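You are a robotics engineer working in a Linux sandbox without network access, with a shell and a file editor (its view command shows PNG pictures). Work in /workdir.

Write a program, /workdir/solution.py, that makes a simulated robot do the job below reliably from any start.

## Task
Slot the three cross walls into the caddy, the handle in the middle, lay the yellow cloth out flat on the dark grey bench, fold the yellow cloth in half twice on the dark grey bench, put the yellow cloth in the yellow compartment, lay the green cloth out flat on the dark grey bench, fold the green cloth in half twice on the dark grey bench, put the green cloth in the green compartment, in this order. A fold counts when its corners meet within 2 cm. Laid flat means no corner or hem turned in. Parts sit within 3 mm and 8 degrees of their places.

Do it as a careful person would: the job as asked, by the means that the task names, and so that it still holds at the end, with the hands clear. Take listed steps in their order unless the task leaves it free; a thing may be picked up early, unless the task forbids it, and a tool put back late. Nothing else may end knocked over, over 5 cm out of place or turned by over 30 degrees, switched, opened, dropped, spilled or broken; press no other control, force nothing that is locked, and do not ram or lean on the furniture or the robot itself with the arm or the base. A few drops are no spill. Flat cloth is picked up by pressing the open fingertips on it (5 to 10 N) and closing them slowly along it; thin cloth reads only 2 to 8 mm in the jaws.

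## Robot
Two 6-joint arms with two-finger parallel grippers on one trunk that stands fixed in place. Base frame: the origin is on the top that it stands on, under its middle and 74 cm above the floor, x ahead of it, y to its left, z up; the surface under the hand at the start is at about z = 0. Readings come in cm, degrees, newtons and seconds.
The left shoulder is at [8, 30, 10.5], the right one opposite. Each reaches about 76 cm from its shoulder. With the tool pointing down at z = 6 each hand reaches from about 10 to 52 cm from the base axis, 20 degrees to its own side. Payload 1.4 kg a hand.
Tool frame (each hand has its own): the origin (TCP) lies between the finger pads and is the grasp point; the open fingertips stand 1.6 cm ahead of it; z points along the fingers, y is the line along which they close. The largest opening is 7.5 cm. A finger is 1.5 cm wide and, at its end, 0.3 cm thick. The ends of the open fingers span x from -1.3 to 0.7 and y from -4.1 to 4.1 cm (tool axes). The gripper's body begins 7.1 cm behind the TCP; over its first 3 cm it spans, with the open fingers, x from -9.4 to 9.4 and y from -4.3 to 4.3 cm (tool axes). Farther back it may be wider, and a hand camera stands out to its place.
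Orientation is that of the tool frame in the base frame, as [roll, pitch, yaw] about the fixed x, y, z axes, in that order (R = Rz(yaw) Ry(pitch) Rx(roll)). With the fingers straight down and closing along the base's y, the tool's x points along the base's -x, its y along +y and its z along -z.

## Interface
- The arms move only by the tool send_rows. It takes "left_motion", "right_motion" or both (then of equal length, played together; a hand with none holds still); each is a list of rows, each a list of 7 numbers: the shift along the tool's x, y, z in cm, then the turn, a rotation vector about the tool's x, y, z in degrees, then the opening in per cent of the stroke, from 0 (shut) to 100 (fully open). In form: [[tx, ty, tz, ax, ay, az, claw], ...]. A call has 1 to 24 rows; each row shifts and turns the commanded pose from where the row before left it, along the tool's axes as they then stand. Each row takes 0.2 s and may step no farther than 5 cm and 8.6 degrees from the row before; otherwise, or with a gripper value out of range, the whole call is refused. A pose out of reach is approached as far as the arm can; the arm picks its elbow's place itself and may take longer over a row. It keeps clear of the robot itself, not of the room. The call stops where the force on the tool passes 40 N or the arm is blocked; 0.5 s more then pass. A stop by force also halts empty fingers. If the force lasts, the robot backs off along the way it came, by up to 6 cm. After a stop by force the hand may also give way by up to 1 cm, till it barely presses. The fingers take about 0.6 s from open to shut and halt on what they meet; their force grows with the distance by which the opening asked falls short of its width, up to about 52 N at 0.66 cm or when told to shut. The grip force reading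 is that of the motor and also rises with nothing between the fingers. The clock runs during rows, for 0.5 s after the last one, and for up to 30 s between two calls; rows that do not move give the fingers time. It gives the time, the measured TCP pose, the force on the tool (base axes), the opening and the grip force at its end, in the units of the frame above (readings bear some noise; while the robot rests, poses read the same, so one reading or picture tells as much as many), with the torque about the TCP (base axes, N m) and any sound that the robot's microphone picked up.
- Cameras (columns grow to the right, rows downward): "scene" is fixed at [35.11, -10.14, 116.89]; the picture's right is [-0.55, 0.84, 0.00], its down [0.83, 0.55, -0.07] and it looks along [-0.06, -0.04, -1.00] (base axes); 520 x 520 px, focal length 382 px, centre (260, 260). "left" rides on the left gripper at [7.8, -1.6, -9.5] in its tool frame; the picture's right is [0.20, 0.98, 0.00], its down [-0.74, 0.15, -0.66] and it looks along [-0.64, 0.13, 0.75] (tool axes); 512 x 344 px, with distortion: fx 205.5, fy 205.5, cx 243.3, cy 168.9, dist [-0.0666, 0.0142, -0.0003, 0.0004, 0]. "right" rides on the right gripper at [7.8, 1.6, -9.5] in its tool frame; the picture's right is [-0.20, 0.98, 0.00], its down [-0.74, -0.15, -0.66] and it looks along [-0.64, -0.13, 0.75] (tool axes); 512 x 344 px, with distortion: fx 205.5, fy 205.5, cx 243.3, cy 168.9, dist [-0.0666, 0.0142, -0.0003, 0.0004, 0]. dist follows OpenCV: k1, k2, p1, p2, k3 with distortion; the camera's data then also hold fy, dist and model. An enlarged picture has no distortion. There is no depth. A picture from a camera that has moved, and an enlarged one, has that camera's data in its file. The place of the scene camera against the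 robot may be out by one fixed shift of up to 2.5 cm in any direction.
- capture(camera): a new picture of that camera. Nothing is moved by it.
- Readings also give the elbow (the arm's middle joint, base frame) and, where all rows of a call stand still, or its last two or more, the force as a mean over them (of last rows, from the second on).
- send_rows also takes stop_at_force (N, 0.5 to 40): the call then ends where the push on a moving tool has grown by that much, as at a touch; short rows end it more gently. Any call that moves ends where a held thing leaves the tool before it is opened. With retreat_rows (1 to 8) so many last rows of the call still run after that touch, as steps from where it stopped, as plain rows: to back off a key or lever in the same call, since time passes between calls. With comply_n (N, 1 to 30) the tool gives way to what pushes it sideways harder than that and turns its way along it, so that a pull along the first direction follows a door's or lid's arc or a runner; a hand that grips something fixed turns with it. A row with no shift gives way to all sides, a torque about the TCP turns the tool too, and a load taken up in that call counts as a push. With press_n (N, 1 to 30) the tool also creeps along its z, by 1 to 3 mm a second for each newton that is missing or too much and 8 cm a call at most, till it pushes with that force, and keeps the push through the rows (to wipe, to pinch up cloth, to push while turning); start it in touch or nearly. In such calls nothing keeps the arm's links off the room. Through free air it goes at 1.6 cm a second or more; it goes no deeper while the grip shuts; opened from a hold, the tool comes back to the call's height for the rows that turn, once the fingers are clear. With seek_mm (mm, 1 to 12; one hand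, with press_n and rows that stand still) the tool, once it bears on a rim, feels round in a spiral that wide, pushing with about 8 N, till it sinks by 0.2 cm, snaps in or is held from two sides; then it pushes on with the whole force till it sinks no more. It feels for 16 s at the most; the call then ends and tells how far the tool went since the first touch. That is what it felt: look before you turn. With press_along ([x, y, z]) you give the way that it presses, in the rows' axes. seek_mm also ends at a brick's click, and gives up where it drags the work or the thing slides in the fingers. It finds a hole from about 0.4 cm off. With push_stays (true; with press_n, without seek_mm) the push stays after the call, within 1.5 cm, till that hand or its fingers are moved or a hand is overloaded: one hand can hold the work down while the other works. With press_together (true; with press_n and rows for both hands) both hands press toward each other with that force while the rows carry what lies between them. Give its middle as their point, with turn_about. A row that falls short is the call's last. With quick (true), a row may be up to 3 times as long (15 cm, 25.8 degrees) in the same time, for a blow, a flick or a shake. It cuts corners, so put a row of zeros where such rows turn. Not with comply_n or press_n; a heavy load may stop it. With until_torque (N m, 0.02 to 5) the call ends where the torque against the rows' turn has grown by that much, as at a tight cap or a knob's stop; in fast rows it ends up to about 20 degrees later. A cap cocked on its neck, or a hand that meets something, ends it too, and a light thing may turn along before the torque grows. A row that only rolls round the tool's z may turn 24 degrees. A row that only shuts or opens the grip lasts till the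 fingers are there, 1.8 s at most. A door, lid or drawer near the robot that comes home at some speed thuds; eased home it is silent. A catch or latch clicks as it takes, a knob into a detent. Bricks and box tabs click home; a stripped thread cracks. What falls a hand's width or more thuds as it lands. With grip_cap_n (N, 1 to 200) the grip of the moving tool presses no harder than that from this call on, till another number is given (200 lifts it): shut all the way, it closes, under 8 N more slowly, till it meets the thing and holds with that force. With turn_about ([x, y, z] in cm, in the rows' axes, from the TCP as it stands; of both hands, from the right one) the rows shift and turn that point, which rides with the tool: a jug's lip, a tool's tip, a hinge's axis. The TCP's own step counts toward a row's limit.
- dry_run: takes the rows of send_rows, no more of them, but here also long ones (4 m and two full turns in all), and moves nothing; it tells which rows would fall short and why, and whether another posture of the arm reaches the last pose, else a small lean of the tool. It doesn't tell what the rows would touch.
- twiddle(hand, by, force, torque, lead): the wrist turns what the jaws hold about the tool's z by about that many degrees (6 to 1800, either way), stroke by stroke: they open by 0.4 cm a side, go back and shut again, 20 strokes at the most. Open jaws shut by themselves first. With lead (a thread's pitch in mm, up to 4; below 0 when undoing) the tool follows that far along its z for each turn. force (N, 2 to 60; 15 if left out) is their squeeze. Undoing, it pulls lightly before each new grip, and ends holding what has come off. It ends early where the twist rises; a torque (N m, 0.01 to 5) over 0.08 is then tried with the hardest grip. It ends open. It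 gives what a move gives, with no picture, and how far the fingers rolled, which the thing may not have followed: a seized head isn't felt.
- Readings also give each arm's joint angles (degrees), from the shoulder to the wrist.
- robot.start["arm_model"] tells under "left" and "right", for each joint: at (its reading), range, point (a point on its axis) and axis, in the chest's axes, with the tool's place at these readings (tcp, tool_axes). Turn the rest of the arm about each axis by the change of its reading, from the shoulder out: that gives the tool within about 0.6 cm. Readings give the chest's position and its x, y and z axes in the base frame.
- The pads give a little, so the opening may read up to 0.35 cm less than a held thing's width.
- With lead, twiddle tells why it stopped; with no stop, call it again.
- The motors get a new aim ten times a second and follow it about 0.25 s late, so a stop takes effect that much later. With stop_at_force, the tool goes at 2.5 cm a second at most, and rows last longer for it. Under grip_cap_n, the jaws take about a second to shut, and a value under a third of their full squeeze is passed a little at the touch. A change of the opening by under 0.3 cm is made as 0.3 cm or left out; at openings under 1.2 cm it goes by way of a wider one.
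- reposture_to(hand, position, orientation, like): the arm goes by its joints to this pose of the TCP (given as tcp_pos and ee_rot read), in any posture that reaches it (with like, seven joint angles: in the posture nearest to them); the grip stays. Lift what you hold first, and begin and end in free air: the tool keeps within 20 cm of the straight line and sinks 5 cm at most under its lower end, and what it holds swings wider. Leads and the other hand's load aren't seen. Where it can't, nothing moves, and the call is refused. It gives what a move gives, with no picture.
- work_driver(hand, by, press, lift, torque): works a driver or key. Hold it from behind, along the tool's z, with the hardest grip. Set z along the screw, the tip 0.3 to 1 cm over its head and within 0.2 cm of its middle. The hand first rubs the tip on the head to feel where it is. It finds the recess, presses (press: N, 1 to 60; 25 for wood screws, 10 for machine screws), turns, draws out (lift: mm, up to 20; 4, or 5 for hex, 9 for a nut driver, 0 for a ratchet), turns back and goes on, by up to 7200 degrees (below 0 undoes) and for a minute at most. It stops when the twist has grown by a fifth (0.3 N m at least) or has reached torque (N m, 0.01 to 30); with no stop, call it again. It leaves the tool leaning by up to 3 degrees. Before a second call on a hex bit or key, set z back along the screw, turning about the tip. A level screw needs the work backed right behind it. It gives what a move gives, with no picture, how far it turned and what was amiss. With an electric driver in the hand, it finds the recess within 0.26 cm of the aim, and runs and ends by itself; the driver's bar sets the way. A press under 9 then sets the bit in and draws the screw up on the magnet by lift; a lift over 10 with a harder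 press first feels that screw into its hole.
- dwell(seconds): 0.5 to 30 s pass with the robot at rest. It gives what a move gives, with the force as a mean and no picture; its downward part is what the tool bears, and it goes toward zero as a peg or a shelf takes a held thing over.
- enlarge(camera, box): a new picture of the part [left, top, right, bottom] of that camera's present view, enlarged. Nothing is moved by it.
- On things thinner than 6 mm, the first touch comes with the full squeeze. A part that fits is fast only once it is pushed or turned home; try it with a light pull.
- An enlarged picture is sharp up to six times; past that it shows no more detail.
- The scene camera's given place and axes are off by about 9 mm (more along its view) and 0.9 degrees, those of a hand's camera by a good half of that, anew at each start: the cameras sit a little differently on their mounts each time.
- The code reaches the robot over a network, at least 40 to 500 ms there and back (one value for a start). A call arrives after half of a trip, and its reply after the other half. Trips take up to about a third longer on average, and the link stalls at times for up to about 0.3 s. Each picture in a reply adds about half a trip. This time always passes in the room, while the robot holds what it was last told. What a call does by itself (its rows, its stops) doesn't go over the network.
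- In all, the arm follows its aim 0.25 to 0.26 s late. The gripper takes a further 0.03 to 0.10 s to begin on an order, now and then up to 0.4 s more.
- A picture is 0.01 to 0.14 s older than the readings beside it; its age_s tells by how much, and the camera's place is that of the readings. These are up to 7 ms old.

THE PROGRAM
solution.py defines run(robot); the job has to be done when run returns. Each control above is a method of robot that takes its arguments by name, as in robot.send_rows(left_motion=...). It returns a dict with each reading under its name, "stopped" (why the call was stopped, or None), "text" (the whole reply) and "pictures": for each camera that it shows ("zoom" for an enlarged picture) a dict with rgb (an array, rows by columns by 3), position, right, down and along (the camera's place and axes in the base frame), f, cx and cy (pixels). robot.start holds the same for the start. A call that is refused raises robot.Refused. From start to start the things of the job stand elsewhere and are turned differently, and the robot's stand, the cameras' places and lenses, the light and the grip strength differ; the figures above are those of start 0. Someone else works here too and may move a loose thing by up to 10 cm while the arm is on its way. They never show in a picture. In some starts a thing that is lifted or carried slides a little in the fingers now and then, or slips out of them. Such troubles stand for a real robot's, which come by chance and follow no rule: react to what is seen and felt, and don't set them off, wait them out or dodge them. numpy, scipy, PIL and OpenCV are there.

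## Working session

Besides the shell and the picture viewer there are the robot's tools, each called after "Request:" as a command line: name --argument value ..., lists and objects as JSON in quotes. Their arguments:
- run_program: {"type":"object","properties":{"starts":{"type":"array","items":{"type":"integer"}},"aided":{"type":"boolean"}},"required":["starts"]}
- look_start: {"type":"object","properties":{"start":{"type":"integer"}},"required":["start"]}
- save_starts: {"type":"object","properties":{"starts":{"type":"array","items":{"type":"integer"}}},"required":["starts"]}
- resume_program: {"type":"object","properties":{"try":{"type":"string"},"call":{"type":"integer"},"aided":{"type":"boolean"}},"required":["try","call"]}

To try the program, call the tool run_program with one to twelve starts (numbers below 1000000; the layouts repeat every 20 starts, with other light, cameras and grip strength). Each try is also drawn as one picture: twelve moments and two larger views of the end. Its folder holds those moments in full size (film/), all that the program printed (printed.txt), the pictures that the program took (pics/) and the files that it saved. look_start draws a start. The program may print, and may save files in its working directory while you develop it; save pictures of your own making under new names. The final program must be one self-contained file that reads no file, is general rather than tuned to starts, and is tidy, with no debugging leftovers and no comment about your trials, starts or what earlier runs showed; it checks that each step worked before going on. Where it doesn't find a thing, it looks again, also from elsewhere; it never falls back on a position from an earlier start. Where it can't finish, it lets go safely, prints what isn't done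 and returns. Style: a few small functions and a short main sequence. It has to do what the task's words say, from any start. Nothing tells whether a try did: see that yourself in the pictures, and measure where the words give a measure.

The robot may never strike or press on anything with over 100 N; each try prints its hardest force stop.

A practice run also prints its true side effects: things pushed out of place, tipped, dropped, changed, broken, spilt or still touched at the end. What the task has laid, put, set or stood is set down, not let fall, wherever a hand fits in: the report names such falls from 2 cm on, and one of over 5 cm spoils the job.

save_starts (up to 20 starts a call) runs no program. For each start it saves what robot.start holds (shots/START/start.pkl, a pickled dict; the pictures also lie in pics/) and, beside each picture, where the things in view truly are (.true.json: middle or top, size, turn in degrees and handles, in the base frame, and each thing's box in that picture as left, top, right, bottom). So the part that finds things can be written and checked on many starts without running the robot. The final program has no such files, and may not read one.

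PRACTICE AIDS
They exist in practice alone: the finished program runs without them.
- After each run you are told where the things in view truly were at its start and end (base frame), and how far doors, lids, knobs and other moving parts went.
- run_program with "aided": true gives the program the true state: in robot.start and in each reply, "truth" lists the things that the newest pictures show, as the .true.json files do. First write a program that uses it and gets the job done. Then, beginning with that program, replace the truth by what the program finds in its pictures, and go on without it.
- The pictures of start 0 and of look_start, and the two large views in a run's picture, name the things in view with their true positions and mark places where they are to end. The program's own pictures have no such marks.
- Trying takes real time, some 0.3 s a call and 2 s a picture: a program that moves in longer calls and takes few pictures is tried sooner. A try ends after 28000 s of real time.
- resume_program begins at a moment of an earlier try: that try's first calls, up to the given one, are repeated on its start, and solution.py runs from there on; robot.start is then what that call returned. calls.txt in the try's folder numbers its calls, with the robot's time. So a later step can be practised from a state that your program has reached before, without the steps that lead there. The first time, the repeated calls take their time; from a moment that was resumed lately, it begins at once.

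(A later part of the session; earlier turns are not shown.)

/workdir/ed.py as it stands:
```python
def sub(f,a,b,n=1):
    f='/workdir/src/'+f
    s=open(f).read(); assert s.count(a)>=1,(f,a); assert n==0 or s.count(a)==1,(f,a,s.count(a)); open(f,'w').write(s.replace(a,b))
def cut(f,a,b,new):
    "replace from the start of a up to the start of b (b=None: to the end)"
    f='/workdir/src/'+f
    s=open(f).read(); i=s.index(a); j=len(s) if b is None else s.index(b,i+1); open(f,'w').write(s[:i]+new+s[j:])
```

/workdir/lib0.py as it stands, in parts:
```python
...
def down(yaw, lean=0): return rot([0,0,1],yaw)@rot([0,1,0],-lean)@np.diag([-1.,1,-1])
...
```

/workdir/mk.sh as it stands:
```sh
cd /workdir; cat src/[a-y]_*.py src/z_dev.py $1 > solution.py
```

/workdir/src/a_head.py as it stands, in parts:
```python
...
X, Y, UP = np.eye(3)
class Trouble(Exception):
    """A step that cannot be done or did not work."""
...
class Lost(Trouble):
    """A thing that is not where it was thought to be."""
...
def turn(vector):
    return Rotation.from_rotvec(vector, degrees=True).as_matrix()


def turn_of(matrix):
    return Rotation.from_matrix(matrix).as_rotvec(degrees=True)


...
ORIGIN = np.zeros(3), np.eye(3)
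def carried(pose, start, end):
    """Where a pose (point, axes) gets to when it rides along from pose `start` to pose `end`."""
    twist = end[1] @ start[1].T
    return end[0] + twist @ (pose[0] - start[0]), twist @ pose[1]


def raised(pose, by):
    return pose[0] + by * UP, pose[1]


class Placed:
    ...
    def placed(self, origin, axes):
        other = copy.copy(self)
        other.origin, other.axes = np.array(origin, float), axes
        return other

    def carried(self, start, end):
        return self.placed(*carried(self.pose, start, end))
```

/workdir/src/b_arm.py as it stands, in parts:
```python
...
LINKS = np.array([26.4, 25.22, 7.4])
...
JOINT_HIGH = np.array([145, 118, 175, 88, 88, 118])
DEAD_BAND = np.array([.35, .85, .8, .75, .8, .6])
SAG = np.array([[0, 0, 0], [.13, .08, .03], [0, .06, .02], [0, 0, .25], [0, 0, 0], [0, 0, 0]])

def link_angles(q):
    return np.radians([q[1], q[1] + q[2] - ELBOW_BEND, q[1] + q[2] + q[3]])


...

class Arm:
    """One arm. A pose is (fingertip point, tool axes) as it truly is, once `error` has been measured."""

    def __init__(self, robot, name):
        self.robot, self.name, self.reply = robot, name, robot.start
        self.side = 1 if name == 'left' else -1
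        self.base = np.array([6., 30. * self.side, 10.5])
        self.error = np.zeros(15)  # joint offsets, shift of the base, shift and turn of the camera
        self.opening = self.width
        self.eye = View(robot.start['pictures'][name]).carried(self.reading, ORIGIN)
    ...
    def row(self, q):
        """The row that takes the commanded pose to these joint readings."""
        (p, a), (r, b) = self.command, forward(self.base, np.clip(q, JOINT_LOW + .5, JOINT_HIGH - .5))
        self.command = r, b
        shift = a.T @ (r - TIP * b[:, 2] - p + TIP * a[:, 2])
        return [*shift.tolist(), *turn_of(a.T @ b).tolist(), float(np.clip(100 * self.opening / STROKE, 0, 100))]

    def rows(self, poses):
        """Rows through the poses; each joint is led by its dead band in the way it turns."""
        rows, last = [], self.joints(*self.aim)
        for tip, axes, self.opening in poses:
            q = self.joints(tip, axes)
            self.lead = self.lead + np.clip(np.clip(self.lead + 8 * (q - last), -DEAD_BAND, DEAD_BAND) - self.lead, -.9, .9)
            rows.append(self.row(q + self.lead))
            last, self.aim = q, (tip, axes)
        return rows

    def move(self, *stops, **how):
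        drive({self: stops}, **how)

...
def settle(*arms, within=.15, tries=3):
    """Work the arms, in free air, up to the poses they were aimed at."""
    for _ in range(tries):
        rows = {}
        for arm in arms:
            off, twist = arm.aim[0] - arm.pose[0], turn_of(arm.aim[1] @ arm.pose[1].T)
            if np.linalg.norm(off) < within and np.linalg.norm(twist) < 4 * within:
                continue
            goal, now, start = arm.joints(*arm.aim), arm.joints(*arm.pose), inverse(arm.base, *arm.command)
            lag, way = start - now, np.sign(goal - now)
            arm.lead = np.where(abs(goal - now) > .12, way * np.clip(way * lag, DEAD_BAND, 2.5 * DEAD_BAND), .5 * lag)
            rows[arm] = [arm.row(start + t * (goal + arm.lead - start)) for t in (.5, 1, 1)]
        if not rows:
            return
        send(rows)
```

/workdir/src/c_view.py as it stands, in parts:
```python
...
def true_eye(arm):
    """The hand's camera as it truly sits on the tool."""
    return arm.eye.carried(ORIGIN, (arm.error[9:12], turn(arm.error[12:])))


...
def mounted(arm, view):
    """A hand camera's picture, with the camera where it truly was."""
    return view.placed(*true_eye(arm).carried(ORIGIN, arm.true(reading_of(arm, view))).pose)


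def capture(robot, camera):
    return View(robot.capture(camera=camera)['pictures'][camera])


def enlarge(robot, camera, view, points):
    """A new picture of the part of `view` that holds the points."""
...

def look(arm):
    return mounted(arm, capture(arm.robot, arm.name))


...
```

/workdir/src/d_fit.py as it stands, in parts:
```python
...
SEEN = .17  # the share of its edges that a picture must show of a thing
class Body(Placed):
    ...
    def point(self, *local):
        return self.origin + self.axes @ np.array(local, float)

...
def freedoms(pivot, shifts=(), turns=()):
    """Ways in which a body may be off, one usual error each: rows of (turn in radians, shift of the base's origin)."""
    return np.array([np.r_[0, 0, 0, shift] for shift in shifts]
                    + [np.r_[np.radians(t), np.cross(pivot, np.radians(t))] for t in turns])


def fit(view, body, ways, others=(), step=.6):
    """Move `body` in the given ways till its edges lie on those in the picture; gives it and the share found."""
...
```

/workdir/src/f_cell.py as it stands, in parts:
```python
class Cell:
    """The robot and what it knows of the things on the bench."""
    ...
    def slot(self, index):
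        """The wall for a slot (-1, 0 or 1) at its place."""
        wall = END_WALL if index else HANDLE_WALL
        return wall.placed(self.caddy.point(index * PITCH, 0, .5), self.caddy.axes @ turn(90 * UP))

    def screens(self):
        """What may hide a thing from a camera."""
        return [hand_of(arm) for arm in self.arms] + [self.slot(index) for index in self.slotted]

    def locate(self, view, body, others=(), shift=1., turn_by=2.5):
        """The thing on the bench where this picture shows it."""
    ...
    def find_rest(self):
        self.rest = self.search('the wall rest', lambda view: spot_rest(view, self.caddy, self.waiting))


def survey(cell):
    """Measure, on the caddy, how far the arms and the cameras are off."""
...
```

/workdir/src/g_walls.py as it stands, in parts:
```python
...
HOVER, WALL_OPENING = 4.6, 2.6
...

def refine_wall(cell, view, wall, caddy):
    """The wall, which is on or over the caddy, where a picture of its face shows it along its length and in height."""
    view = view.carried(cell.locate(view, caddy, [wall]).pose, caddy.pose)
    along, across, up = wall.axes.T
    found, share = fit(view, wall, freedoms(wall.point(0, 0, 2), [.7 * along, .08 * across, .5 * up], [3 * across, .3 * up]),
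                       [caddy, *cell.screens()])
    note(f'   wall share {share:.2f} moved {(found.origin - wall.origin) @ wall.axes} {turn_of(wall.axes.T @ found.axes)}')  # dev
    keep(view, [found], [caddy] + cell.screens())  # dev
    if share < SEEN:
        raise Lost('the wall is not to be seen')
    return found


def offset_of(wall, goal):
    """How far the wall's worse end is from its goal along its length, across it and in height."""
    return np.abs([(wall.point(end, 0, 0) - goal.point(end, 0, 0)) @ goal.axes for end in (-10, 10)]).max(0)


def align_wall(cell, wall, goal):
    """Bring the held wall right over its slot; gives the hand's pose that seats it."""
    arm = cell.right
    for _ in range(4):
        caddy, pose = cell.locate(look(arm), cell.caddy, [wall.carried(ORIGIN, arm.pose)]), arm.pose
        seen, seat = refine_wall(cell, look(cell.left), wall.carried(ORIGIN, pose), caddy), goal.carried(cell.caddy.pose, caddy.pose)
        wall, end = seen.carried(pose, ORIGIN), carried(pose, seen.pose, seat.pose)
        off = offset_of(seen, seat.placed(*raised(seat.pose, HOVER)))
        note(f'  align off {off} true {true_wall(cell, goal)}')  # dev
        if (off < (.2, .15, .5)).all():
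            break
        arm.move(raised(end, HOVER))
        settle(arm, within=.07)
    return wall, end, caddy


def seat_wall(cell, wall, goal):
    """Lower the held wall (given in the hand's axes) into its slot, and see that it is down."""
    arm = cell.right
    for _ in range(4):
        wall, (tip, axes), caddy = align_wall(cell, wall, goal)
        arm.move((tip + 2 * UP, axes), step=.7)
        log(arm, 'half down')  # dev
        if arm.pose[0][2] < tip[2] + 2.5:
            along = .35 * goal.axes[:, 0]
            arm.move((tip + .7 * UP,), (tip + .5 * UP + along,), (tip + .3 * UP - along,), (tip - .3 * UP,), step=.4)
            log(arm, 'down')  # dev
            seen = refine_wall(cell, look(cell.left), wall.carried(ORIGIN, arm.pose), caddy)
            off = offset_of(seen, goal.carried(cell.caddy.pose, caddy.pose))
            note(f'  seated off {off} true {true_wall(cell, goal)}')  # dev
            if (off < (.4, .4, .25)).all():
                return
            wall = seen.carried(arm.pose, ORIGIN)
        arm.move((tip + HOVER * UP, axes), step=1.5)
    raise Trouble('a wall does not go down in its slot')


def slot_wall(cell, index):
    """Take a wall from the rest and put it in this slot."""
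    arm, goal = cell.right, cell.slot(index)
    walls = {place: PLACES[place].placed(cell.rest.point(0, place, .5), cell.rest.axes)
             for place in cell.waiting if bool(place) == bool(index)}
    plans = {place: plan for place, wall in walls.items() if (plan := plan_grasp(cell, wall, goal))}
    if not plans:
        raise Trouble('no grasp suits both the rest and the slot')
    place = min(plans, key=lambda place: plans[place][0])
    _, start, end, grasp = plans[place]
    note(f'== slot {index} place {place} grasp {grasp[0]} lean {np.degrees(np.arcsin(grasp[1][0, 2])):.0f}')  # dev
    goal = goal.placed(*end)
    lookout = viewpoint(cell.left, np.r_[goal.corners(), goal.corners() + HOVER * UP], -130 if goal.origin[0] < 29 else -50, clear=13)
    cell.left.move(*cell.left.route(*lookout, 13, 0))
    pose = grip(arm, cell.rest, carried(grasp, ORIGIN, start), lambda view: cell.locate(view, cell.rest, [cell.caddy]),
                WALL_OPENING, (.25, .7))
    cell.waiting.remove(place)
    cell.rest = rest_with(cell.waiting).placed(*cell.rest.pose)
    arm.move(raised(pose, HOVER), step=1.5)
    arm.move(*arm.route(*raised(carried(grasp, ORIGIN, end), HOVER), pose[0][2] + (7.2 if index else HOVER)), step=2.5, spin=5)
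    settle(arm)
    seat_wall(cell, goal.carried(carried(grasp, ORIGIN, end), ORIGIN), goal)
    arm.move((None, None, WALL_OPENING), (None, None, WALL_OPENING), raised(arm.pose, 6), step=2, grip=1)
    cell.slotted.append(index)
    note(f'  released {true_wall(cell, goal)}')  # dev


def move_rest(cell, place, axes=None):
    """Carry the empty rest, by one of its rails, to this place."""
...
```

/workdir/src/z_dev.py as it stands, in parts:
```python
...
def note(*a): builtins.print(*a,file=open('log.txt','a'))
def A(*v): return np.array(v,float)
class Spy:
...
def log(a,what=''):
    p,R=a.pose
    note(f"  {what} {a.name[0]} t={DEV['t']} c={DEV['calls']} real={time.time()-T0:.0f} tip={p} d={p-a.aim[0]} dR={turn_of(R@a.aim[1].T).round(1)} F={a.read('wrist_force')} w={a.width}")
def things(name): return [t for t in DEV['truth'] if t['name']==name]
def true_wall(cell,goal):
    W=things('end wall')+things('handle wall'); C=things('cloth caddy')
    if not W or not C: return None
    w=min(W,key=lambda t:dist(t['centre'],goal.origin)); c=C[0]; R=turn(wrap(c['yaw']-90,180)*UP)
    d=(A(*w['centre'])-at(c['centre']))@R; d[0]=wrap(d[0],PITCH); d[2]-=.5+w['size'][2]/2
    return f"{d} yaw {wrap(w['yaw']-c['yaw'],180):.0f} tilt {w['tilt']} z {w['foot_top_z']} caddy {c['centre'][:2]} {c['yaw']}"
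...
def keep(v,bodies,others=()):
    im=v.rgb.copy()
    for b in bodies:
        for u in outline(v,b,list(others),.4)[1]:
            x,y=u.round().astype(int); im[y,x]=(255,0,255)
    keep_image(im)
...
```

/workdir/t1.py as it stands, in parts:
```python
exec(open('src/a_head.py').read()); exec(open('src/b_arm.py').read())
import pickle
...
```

View /workdir/v/m.png

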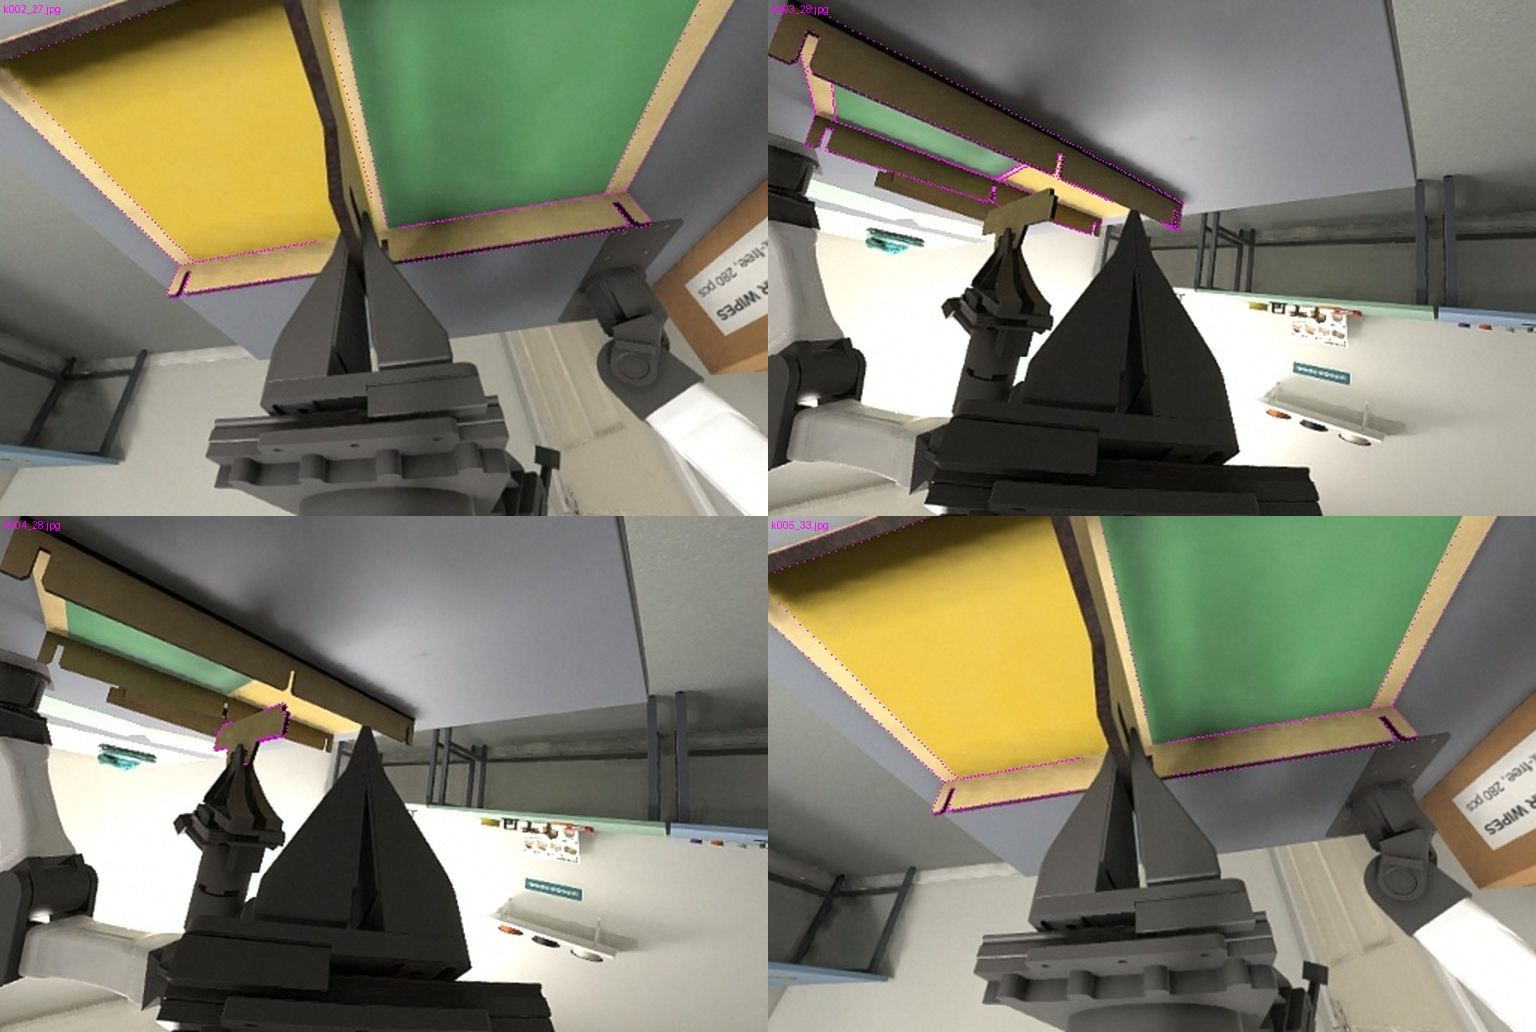

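```bash
cd /workdir; cat > /tmp/p.py <<'E'
from ed import *
sub('b_arm.py',"DEAD_BAND = np.array([.35, .85, .8, .75, .8, .6])\n","")
sub('b_arm.py','''class Arm:
''','''def trailing(q, side):
    """How far each joint stays behind its command: by its load, and by its friction in the way it turns."""
    reach = LINKS @ np.sin(link_angles(q))
    return (np.array([.12 * side, -.13 - .006 * reach, -.04, 0, .007 * q[4], .14 * side]),
            np.array([.33, .1 + .029 * reach, .92, .95, .95, .82]))


class Arm:
''')
sub('b_arm.py','''            self.lead = self.lead + np.clip(np.clip(self.lead + 8 * (q - last), -DEAD_BAND, DEAD_BAND) - self.lead, -.9, .9)
            rows.append(self.row(q + self.lead))
''','''            load, band = trailing(q, self.side)
            self.lead = self.lead + np.clip(np.clip(self.lead + 8 * (q - last), -band, band) - self.lead, -1, 1)
            rows.append(self.row(q + load + self.lead))
''')
sub('b_arm.py','''            lag, way = start - now, np.sign(goal - now)
            arm.lead = np.where(abs(goal - now) > .12, way * np.clip(way * lag, DEAD_BAND, 2.5 * DEAD_BAND), .5 * lag)
            rows[arm] = [arm.row(start + t * (goal + arm.lead - start)) for t in (.5, 1, 1)]
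''','''            load, band = trailing(goal, arm.side)
            lag, way = start - now - load, np.sign(goal - now)
            arm.lead = np.where(abs(goal - now) > .12, way * np.clip(way * lag, band, 2.2 * band), .5 * lag)
            rows[arm] = [arm.row(start + t * (goal + load + arm.lead - start)) for t in (.5, 1, 1)]
''')
sub('c_view.py','''def look(arm):
    return mounted(arm, capture(arm.robot, arm.name))
''','''def look(arm, points=None):
    """A new picture from the hand, enlarged round the points."""
    if points is None:
        return mounted(arm, capture(arm.robot, arm.name))
    eye = true_eye(arm).carried(ORIGIN, arm.pose)
    return enlarge(arm.robot, arm.name, eye, points).carried(arm.eye.carried(ORIGIN, arm.reading).pose, eye.pose)
''')
cut('g_walls.py','def refine_wall','def offset_of','''def sight_wall(cell, wall, caddy):
    """The wall, which is in or over the caddy, where the left camera shows it along its length and in height."""
    corners = np.r_[wall.corners(), wall.corners() * [1, 1, 0]]
    view = look(cell.left, np.r_[corners + 4 * X, corners - 4 * X])
    found, caddy_share = fit(view, caddy, freedoms(view.origin, .5 * np.eye(3), np.eye(3)), [wall, *cell.screens()])
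    keep(view, [found], [wall] + cell.screens())  # dev
    view = view.carried(found.pose, caddy.pose)
    along, across, up = wall.axes.T
    found, share = fit(view, wall, freedoms(wall.point(0, 0, 2), [.7 * along, .03 * across, .5 * up], [3 * across, .2 * up]),
                       [caddy, *cell.screens()])
    note(f'   shares {caddy_share:.2f} {share:.2f} moved {(found.origin - wall.origin) @ wall.axes} {turn_of(wall.axes.T @ found.axes)}')  # dev
    keep(view, [found], [caddy] + cell.screens())  # dev
    if min(share, caddy_share) < SEEN:
        raise Lost('the wall is not to be seen')
    return found


def in_plane(wall, goal):
    """The wall, put in the plane of its slot."""
    tip, axes = carried(wall.pose, goal.pose, ORIGIN)
    return wall.placed(*carried((tip * [1, 0, 1], turn(turn_of(axes) * Y)), ORIGIN, goal.pose))


''')
cut('g_walls.py','def align_wall','def slot_wall','''def align_wall(cell, wall, goal):
    """Bring the held wall right over its slot; gives the wall in the hand's axes and the caddy as the hand sees it."""
    arm = cell.right
    for attempt in range(4):
        caddy, pose = cell.locate(look(arm), cell.caddy, [wall.carried(ORIGIN, arm.pose)]), arm.pose
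        if attempt == 0:
            wall = sight_wall(cell, wall.carried(ORIGIN, pose), caddy).carried(pose, ORIGIN)
        held, over = wall.carried(ORIGIN, pose), goal.placed(*raised(goal.carried(cell.caddy.pose, caddy.pose).pose, HOVER))
        note(f'  align off {offset_of(held, over)} true {true_wall(cell, goal)}')  # dev
        if (offset_of(held, over) < (.3, .18, .6)).all():
            break
        arm.move(carried(pose, held.pose, over.pose))
        settle(arm, within=.1, tries=2)
    return wall, caddy


def wriggle(arm, pose, heights, way):
    """Go down to these heights over `pose`, swaying along `way`."""
    arm.move(*[(pose[0] + height * UP + way * (-1) ** i, pose[1]) for i, height in enumerate(heights)],
             raised(pose, heights[-1] - .2), step=.45)


def press_home(cell, wall, seat, caddy):
    """Work the wall, whose ends are in the slots, down to the floor; tells whether it got there."""
    arm = cell.right
    for attempt in range(4):
        seen = sight_wall(cell, in_plane(wall.carried(ORIGIN, arm.pose), seat), caddy)
        off, wall = offset_of(seen, seat), seen.carried(arm.pose, ORIGIN)
        note(f'  home off {off} {(seen.origin - seat.origin) @ seat.axes} true {true_wall(cell, seat)}')  # dev
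        if off[2] < .3:
            return True
        if off[2] > 2.2 or attempt == 3:
            return False
        wriggle(arm, carried(arm.pose, seen.pose, seat.pose), (.9, .6, .3, 0), (.2 + .15 * attempt) * seat.axes[:, 0])
        log(arm, 'down')  # dev


def seat_wall(cell, wall, goal):
    """Lower the held wall (given in the hand's axes) into its slot, and see that it is down."""
    arm = cell.right
    for attempt in range(4):
        wall, caddy = align_wall(cell, wall, goal)
        seat = goal.carried(cell.caddy.pose, caddy.pose)
        pose = carried(ORIGIN, wall.pose, seat.pose)
        wriggle(arm, pose, np.linspace(3.4, 1.5, 6), (.2 + .08 * attempt) * seat.axes[:, 1])
        log(arm, 'half down')  # dev
        if arm.pose[0][2] < pose[0][2] + 2.1 and press_home(cell, wall, seat, caddy):
            return
        arm.move(raised(pose, HOVER), step=1.5)
    raise Trouble('a wall does not go down in its slot')


''')
E
python3 /tmp/p.py 2>&1 || PYTHONPATH=. python3 /tmp/p.py
cat > e9.py <<'E'
def run(robot):
    cell=Cell(Spy(robot))
    try:
        survey(cell); cell.find_rest()
        note('rest',cell.rest.origin,things('wall rest')[0]['centre'],things('cloth caddy')[0]['centre'])
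        for index in (0,1,-1): slot_wall(cell,index)
        home=cell.rest.pose
        move_rest(cell,A(6,-13.5,0)); note(things('wall rest'))
        log(cell.right,'end')
    except Exception: note(traceback.format_exc())
E
bash mk.sh e9.py; cat mock.py | head -60; python3 -c "import solution"
```

```text
import sys, pickle, json, numpy as np, runpy, copy
from scipy.spatial.transform import Rotation as Rot
class Mock:
    class Refused(Exception): pass
    def __init__(s,n):
        s.start=pickle.load(open(f'shots/{n}/start.pkl','rb')); s.start['truth']=json.load(open(f'shots/{n}/pics/000_scene.true.json'))['things']
        s.r=dict(s.start); s.n=0
    def _rep(s): s.r=dict(s.r); s.r['text']=''; return s.r
    def reposture_to(s,hand,position,orientation,**k):
        s.r=dict(s.r); s.r[hand+'_tcp_pos']=position; s.r[hand+'_ee_rot']=orientation; return s._rep()
    def send_rows(s,left_motion=None,right_motion=None,**k):
        s.r=dict(s.r); json.dumps([left_motion,right_motion,k])
        if left_motion and right_motion: assert len(left_motion)==len(right_motion)
        for h,m in (('left',left_motion),('right',right_motion)):
            if not m: continue
            assert 1<=len(m)<=24
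            p=np.array(s.r[h+'_tcp_pos']); R=Rot.from_euler('xyz',s.r[h+'_ee_rot'],degrees=True)
            for r in m:
                assert np.linalg.norm(r[:3])<=5 and np.linalg.norm(r[3:6])<=8.6, r
                p=p+R.apply(r[:3]); R=R*Rot.from_rotvec(r[3:6],degrees=True)
            s.r[h+'_tcp_pos']=p.tolist(); s.r[h+'_ee_rot']=R.as_euler('xyz',degrees=True).tolist(); s.r[h+'_gripper_width']=max(.2,m[-1][6]*.075)
        s.r['t']=round(s.r['t']+.2*len(left_motion or right_motion)+.8,1)
        return s._rep()
    def capture(s,camera): return s.enlarge(camera,None,camera)
    def dry_run(s,**k): return s._rep()
    def dwell(s,seconds): return s._rep()
    def enlarge(s,camera,box,key='zoom'):
        r=dict(s._rep()); r['pictures']={key:s.start['pictures'][camera]}; return r
if __name__=='__main__':
    import os; g={}; exec(open('solution.py').read(),g); m=Mock(int(sys.argv[1]))
    os.makedirs('/tmp/mock',exist_ok=True); os.chdir('/tmp/mock'); os.system('rm -f *')
    fit0=g['fit']
    g['fit']=lambda v,b,w,o=(),**k: fit0(v,b,w,o,**k) if v.size[0]==v.size[1] else (b,.5)
    g['Arm'].width=property(lambda a: float(a.read('gripper_width')) if a.read('gripper_width')>.25 else type('W',(float,),{'__lt__':lambda s,o:True,'__gt__':lambda s,o:True})(.4))
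    g['solve_errors']=lambda arms,s,c:(c,[1]*6)
    g['run'](m); print(open('log.txt').read()[-int(sys.argv[2]) if len(sys.argv)>2 else -1500:])
```

```bash
cd /workdir; python3 mock.py 0 1500
```

```text
d [0. 0. 0.] [0. 0. 0.]
  align off [0.36 0.65 0.49] true [ -2.1  -17.7    0.05] yaw 75 tilt 0 z [0.5, 4.0] caddy [31.0, 5.5] 90.0
  half down r t=188.8 c=148 real=6 tip=[48.73  1.52  4.07] d=[-0.12  0.37  0.47] dR=[ 0.9 -0.2 -0.2] F=[ 0.6  0.  -0.6] w=0.4
   shares 0.50 0.50 moved [0. 0. 0.] [0. 0. 0.]
  home off [0.4 0.  2. ] [0.4  0.   1.84] true [ -2.1  -17.7    0.05] yaw 75 tilt 0 z [0.5, 4.0] caddy [31.0, 5.5] 90.0
  down r t=191.4 c=150 real=6 tip=[49.17  1.53  3.03] d=[0.44 0.38 0.93] dR=[ 0.8 -1.8  0.1] F=[ 0.6  0.  -0.6] w=0.4
   shares 0.50 0.50 moved [0. 0. 0.] [0. 0. 0.]
  home off [0.42 0.   0.93] [ 0.42 -0.    0.79] true [ -2.1  -17.7    0.05] yaw 75 tilt 0 z [0.5, 4.0] caddy [31.0, 5.5] 90.0
  down r t=194.2 c=152 real=6 tip=[49.52  1.63  3.07] d=[0.36 0.49 0.97] dR=[ 1.1 -1.6  0.2] F=[ 0.6  0.  -0.6] w=0.4
   shares 0.50 0.50 moved [0. 0. 0.] [0. 0. 0.]
  home off [0.53 0.   1.04] [0.53 0.   0.85] true [ -2.1  -17.7    0.05] yaw 75 tilt 0 z [0.5, 4.0] caddy [31.0, 5.5] 90.0
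  down r t=197.8 c=154 real=6 tip=[50.08  1.67  2.63] d=[0.57 0.53 0.52] dR=[ 0.8 -1.3 -0.5] F=[ 0.6  0.  -0.6] w=0.4
   shares 0.50 0.50 moved [0. 0. 0.] [0. 0. 0.]
  home off [0.58 0.   0.51] [ 0.57 -0.    0.37] true [ -2.1  -17.7    0.05] yaw 75 tilt 0 z [0.5, 4.0] caddy [31.0, 5.5] 90.0
Traceback (most recent call last):
  File "<string>", line 1183, in run
  File "<string>", line 921, in slot_wall
  File "<string>", line 897, in seat_wall
Trouble: a wall does not go down in its slot
```

Request:
run_program --starts '[0,2,5,8,13,17]' --aided true

```text
start 0: the program ran to its end; ended at 122 s after 65 calls; force stops 0; side effects: caddy end1 is still touched; picture: runs/017_start0/film.png
truly, at the start (base frame, cm): end wall middle [27.3, -18.4, 2.3], turned 165.0 degrees; handle wall middle [28.1, -15.3, 3.6], turned 165.0 degrees; end wall middle [28.9, -12.2, 2.3], turned 165.0 degrees; yellow cloth middle [43.2, -65.6, 0.0], its own corners [[59.5, -76.8, -2.7], [54.6, -49.3, 0.1], [26.7, -54.8, 0.1], [32.8, -82.3, 0.3]], 100% lying open; dark grey bench top [18.5, -29.0, 0.0], turned 90.0 degrees; yellow compartment top [40.4, 5.5, 0.5], turned 90.0 degrees; green cloth middle [15.8, -65.2, 0.1], its own corners [[25.3, -83.5, 0.1], [33.9, -56.8, 0.1], [7.1, -47.6, 0.1], [-1.6, -74.4, 0.1]], 100% lying open; green compartment top [21.6, 5.5, 0.5], turned 90.0 degrees; wall rest middle [28.1, -15.3, 0.8], turned 75.0 degrees; cloth caddy middle [31.0, 5.5, 2.0], turned 90.0 degrees
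truly, at the end (base frame, cm): end wall middle [49.7, 5.5, 2.3], turned -90.0 degrees; handle wall middle [30.9, 5.6, 3.6], turned -90.0 degrees; end wall middle [20.9, -0.8, 9.5], turned -134.0 degrees; yellow cloth middle [43.2, -65.6, 0.0], its own corners [[59.5, -76.8, -2.7], [54.6, -49.3, 0.1], [26.7, -54.8, 0.1], [32.8, -82.3, 0.3]], 100% lying open; dark grey bench top [18.5, -29.0, 0.0], turned 90.0 degrees; yellow compartment top [40.3, 5.5, 0.5], turned 90.0 degrees; green cloth middle [15.8, -65.2, 0.1], its own corners [[25.3, -83.5, 0.1], [33.9, -56.8, 0.1], [7.1, -47.6, 0.1], [-1.6, -74.4, 0.1]], 100% lying open; green compartment top [21.5, 5.5, 0.5], turned 90.0 degrees; cloth caddy middle [30.9, 5.5, 2.0], turned 90.0 degrees; wall rest middle [28.2, -14.7, 0.8], turned 74.0 degrees; wipes carton middle [-8.0, 24.0, 5.5], turned 86.0 degrees

start 2: the program ran to its end; ended at 130 s after 74 calls; force stops 0; side effects: caddy end1 is still touched; picture: runs/017_start2/film.png
truly, at the start (base frame, cm): end wall middle [29.9, -26.4, 2.3], turned 157.0 degrees; handle wall middle [31.1, -23.4, 3.6], turned 157.0 degrees; end wall middle [32.3, -20.5, 2.3], turned 157.0 degrees; yellow cloth middle [36.7, -59.3, 0.1], its own corners [[49.9, -75.1, 0.1], [52.5, -47.1, 0.1], [24.3, -44.0, 0.1], [21.7, -72.0, 0.3]], 100% lying open; dark grey bench top [13.5, -29.0, 0.0], turned 90.0 degrees; yellow compartment top [35.4, 5.5, 0.5], turned 90.0 degrees; green cloth middle [6.9, -61.0, 0.0], its own corners [[19.7, -77.2, 0.1], [23.0, -49.2, 0.1], [-5.1, -45.4, 0.1], [-8.4, -73.4, 0.1]], 100% lying open; green compartment top [16.6, 5.5, 0.5], turned 90.0 degrees; wall rest middle [31.1, -23.4, 0.8], turned 67.0 degrees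; cloth caddy middle [26.0, 5.5, 2.0], turned 90.0 degrees
truly, at the end (base frame, cm): end wall middle [44.8, 5.5, 2.3], turned -90.0 degrees; handle wall middle [26.0, 5.5, 3.6], turned -90.0 degrees; end wall middle [21.5, -2.8, 9.5], turned -138.0 degrees; yellow cloth middle [36.7, -59.3, 0.1], its own corners [[49.9, -75.1, 0.1], [52.5, -47.1, 0.1], [24.3, -44.0, 0.1], [21.7, -72.0, 0.3]], 100% lying open; dark grey bench top [13.5, -29.0, 0.0], turned 90.0 degrees; yellow compartment top [35.4, 5.4, 0.5], turned 90.0 degrees; green cloth middle [6.9, -61.0, 0.0], its own corners [[19.7, -77.2, 0.1], [23.0, -49.2, 0.1], [-5.1, -45.4, 0.1], [-8.4, -73.4, 0.1]], 100% lying open; green compartment top [16.6, 5.5, 0.5], turned 90.0 degrees; cloth caddy middle [26.0, 5.4, 2.0], turned 90.0 degrees; wall rest middle [31.3, -22.7, 0.8], turned 66.0 degrees; wipes carton middle [-13.0, 24.0, 5.5], turned 86.0 degrees

start 5: the program ran to its end; ended at 121 s after 84 calls; force stops 0; side effects: caddy divider is still touched; picture: runs/017_start5/film.png
truly, at the start (base frame, cm): end wall middle [32.7, -21.4, 2.3], turned -143.0 degrees; handle wall middle [30.7, -18.9, 3.6], turned -143.0 degrees; end wall middle [28.8, -16.3, 2.3], turned -143.0 degrees; yellow cloth middle [34.2, -58.8, 0.0], its own corners [[49.8, -72.3, 0.1], [47.8, -44.3, 0.1], [19.5, -45.8, 0.1], [21.5, -73.8, 0.1]], 100% lying open; dark grey bench top [13.5, -29.0, 0.0], turned 90.0 degrees; yellow compartment top [35.4, 5.5, 0.5], turned 90.0 degrees; green cloth middle [7.6, -63.2, 0.1], its own corners [[24.2, -75.3, 0.1], [19.9, -47.5, 0.2], [-8.2, -51.5, 0.1], [-3.8, -79.3, 0.1]], 100% lying open; green compartment top [16.6, 5.5, 0.5], turned 90.0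 degrees; wall rest middle [30.7, -18.9, 0.8], turned 127.0 degrees; cloth caddy middle [26.0, 5.5, 2.0], turned 90.0 degrees
truly, at the end (base frame, cm): end wall middle [32.7, -21.4, 2.3], turned -142.0 degrees; handle wall middle [26.2, 4.6, 4.1], turned -91.0 degrees; end wall middle [28.8, -16.4, 2.3], turned -142.0 degrees; yellow cloth middle [34.2, -58.8, 0.0], its own corners [[49.8, -72.3, 0.1], [47.8, -44.3, 0.1], [19.5, -45.8, 0.1], [21.5, -73.8, 0.1]], 100% lying open; dark grey bench top [13.5, -29.0, 0.0], turned 90.0 degrees; yellow compartment top [35.5, 5.6, 0.5], turned 90.0 degrees; green cloth middle [7.6, -63.2, 0.1], its own corners [[24.2, -75.3, 0.1], [19.9, -47.5, 0.2], [-8.2, -51.5, 0.1], [-3.8, -79.3, 0.1]], 100% lying open; green compartment top [16.7, 5.5, 0.5], turned 90.0 degrees; cloth caddy middle [26.1, 5.5, 2.0], turned 90.0 degrees; wall rest middle [30.8, -18.9, 0.8], turned 128.0 degrees; wipes carton middle [-13.0, 24.0, 5.5], turned 86.0 degrees

start 8: the program ran to its end; ended at 121 s after 67 calls; force stops 0; side effects: caddy end1 is still touched; picture: runs/017_start8/film.png
truly, at the start (base frame, cm): end wall middle [22.8, -17.9, 2.3], turned -157.0 degrees; handle wall middle [21.5, -15.0, 3.6], turned -157.0 degrees; end wall middle [20.3, -12.0, 2.3], turned -157.0 degrees; yellow cloth middle [38.1, -58.9, 0.0], its own corners [[50.6, -75.3, 0.1], [53.5, -47.5, -2.2], [26.4, -43.1, 0.1], [22.6, -71.0, 0.1]], 100% lying open; dark grey bench top [13.5, -29.0, 0.0], turned 90.0 degrees; yellow compartment top [35.4, 5.5, 0.5], turned 90.0 degrees; green cloth middle [11.3, -68.4, 0.1], its own corners [[24.4, -84.3, 0.1], [27.2, -56.3, 0.1], [-1.0, -53.1, 0.1], [-3.7, -81.1, 0.1]],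 100% lying open; green compartment top [16.6, 5.5, 0.5], turned 90.0 degrees; wall rest middle [21.5, -15.0, 0.8], turned 113.0 degrees; cloth caddy middle [26.0, 5.5, 2.0], turned 90.0 degrees
truly, at the end (base frame, cm): end wall middle [22.7, -17.7, 2.3], turned -157.0 degrees; handle wall middle [27.8, 15.8, 3.6], turned -68.0 degrees; end wall middle [45.0, 6.1, 6.6], turned -90.0 degrees; yellow cloth middle [38.1, -58.9, 0.0], its own corners [[50.6, -75.3, 0.1], [53.5, -47.5, -2.2], [26.4, -43.1, 0.1], [22.6, -71.0, 0.1]], 100% lying open; yellow compartment top [36.5, 19.4, 0.5], turned 112.0 degrees; green cloth middle [11.3, -68.4, 0.1], its own corners [[24.4, -84.3, 0.1], [27.2, -56.3, 0.1], [-1.0, -53.1, 0.1], [-3.7, -81.1, 0.1]], 100% lying open; green compartment top [19.0, 12.4, 0.5], turned 112.0 degrees; cloth caddy middle [27.7, 15.9, 2.0], turned 112.0 degrees; wall rest middle [21.4, -14.8, 0.8], turned 113.0 degrees

start 13: the program ran to its end; ended at 152 s after 70 calls; force stops 0; side effects: caddy end0 is still touched; picture: runs/017_start13/film.png
truly, at the start (base frame, cm): end wall middle [30.5, -18.9, 2.3], turned -151.0 degrees; handle wall middle [29.0, -16.1, 3.6], turned -151.0 degrees; end wall middle [27.4, -13.2, 2.3], turned -151.0 degrees; yellow cloth middle [39.6, -58.9, 0.1], its own corners [[54.4, -73.1, 0.1], [53.8, -45.0, 0.1], [25.4, -45.5, 0.1], [26.1, -72.8, 0.3]], 100% lying open; dark grey bench top [18.5, -29.0, 0.0], turned 90.0 degrees; yellow compartment top [40.4, 5.5, 0.5], turned 90.0 degrees; green cloth middle [17.9, -63.9, 1.2], its own corners [[12.0, -74.7, 0.2], [26.0, -71.8, 0.1], [26.5, -55.1, 0.1], [7.6, -53.2, 0.1]], 43% lying open; green compartment top [21.6,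 5.5, 0.5], turned 90.0 degrees; wall rest middle [29.0, -16.1, 0.8], turned 119.0 degrees; cloth caddy middle [31.0, 5.5, 2.0], turned 90.0 degrees
truly, at the end (base frame, cm): end wall middle [21.8, -1.4, 9.2], turned -111.0 degrees; handle wall middle [31.0, 5.5, 3.6], turned -90.0 degrees; end wall middle [49.8, 5.4, 2.3], turned -90.0 degrees; yellow cloth middle [39.6, -58.9, 0.1], its own corners [[54.4, -73.1, 0.1], [53.8, -45.0, 0.1], [25.4, -45.5, 0.1], [26.1, -72.8, 0.3]], 100% lying open; dark grey bench top [18.5, -29.0, 0.0], turned 90.0 degrees; yellow compartment top [40.4, 5.5, 0.5], turned 90.0 degrees; green cloth middle [17.9, -63.9, 1.2], its own corners [[12.0, -74.7, 0.2], [26.0, -71.8, 0.1], [26.5, -55.1, 0.1], [7.6, -53.2, 0.1]], 43% lying open; green compartment top [21.6, 5.5, 0.5], turned 90.0 degrees; cloth caddy middle [31.0, 5.5, 2.0], turned 90.0 degrees; wall rest middle [29.2, -16.4, 0.8], turned 119.0 degrees; wipes carton middle [-8.0, 24.0, 5.5], turned 86.0 degrees

start 17: the program ran to its end; ended at 150 s after 77 calls; force stops 0; side effects: caddy end1 is still touched; picture: runs/017_start17/film.png
truly, at the start (base frame, cm): end wall middle [24.5, -17.5, 2.3], turned 176.0 degrees; handle wall middle [24.7, -14.3, 3.6], turned 176.0 degrees; end wall middle [24.9, -11.1, 2.3], turned 176.0 degrees; yellow cloth middle [39.9, -69.3, 0.1], its own corners [[56.5, -81.5, 0.1], [52.3, -53.7, 0.1], [24.2, -57.5, 0.1], [28.4, -85.3, 0.3]], 100% lying open; dark grey bench top [18.5, -29.0, 0.0], turned 90.0 degrees; yellow compartment top [40.4, 5.5, 0.5], turned 90.0 degrees; green cloth middle [14.5, -60.7, 0.1], its own corners [[29.5, -74.9, 0.2], [28.7, -46.7, 0.1], [0.4, -47.1, 0.1], [1.2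, -75.2, 0.1]], 100% lying open; green compartment top [21.6, 5.5, 0.5], turned 90.0 degrees; wall rest middle [24.7, -14.3, 0.8], turned 86.0 degrees; cloth caddy middle [31.0, 5.5, 2.0], turned 90.0 degrees
truly, at the end (base frame, cm): end wall middle [49.7, 5.4, 2.3], turned -90.0 degrees; handle wall middle [30.9, 5.4, 3.6], turned -90.0 degrees; end wall middle [20.2, -2.5, 9.5], turned -137.0 degrees; yellow cloth middle [39.9, -69.3, 0.1], its own corners [[56.5, -81.5, 0.1], [52.3, -53.7, 0.1], [24.2, -57.5, 0.1], [28.4, -85.3, 0.3]], 100% lying open; dark grey bench top [18.5, -29.0, 0.0], turned 90.0 degrees; yellow compartment top [40.3, 5.5, 0.5], turned 90.0 degrees; green cloth middle [14.5, -60.7, 0.1], its own corners [[29.5, -74.9, 0.2], [28.7, -46.7, 0.1], [0.4, -47.1, 0.1], [1.2, -75.2, 0.1]], 100% lying open; green compartment top [21.5, 5.5, 0.5], turned 90.0 degrees; wall rest middle [24.7, -13.8, 0.8], turned 87.0 degrees; cloth caddy middle [30.9, 5.5, 2.0], turned 90.0 degrees; wipes carton middle [-8.0, 24.0, 5.5], turned 86.0 degrees
```

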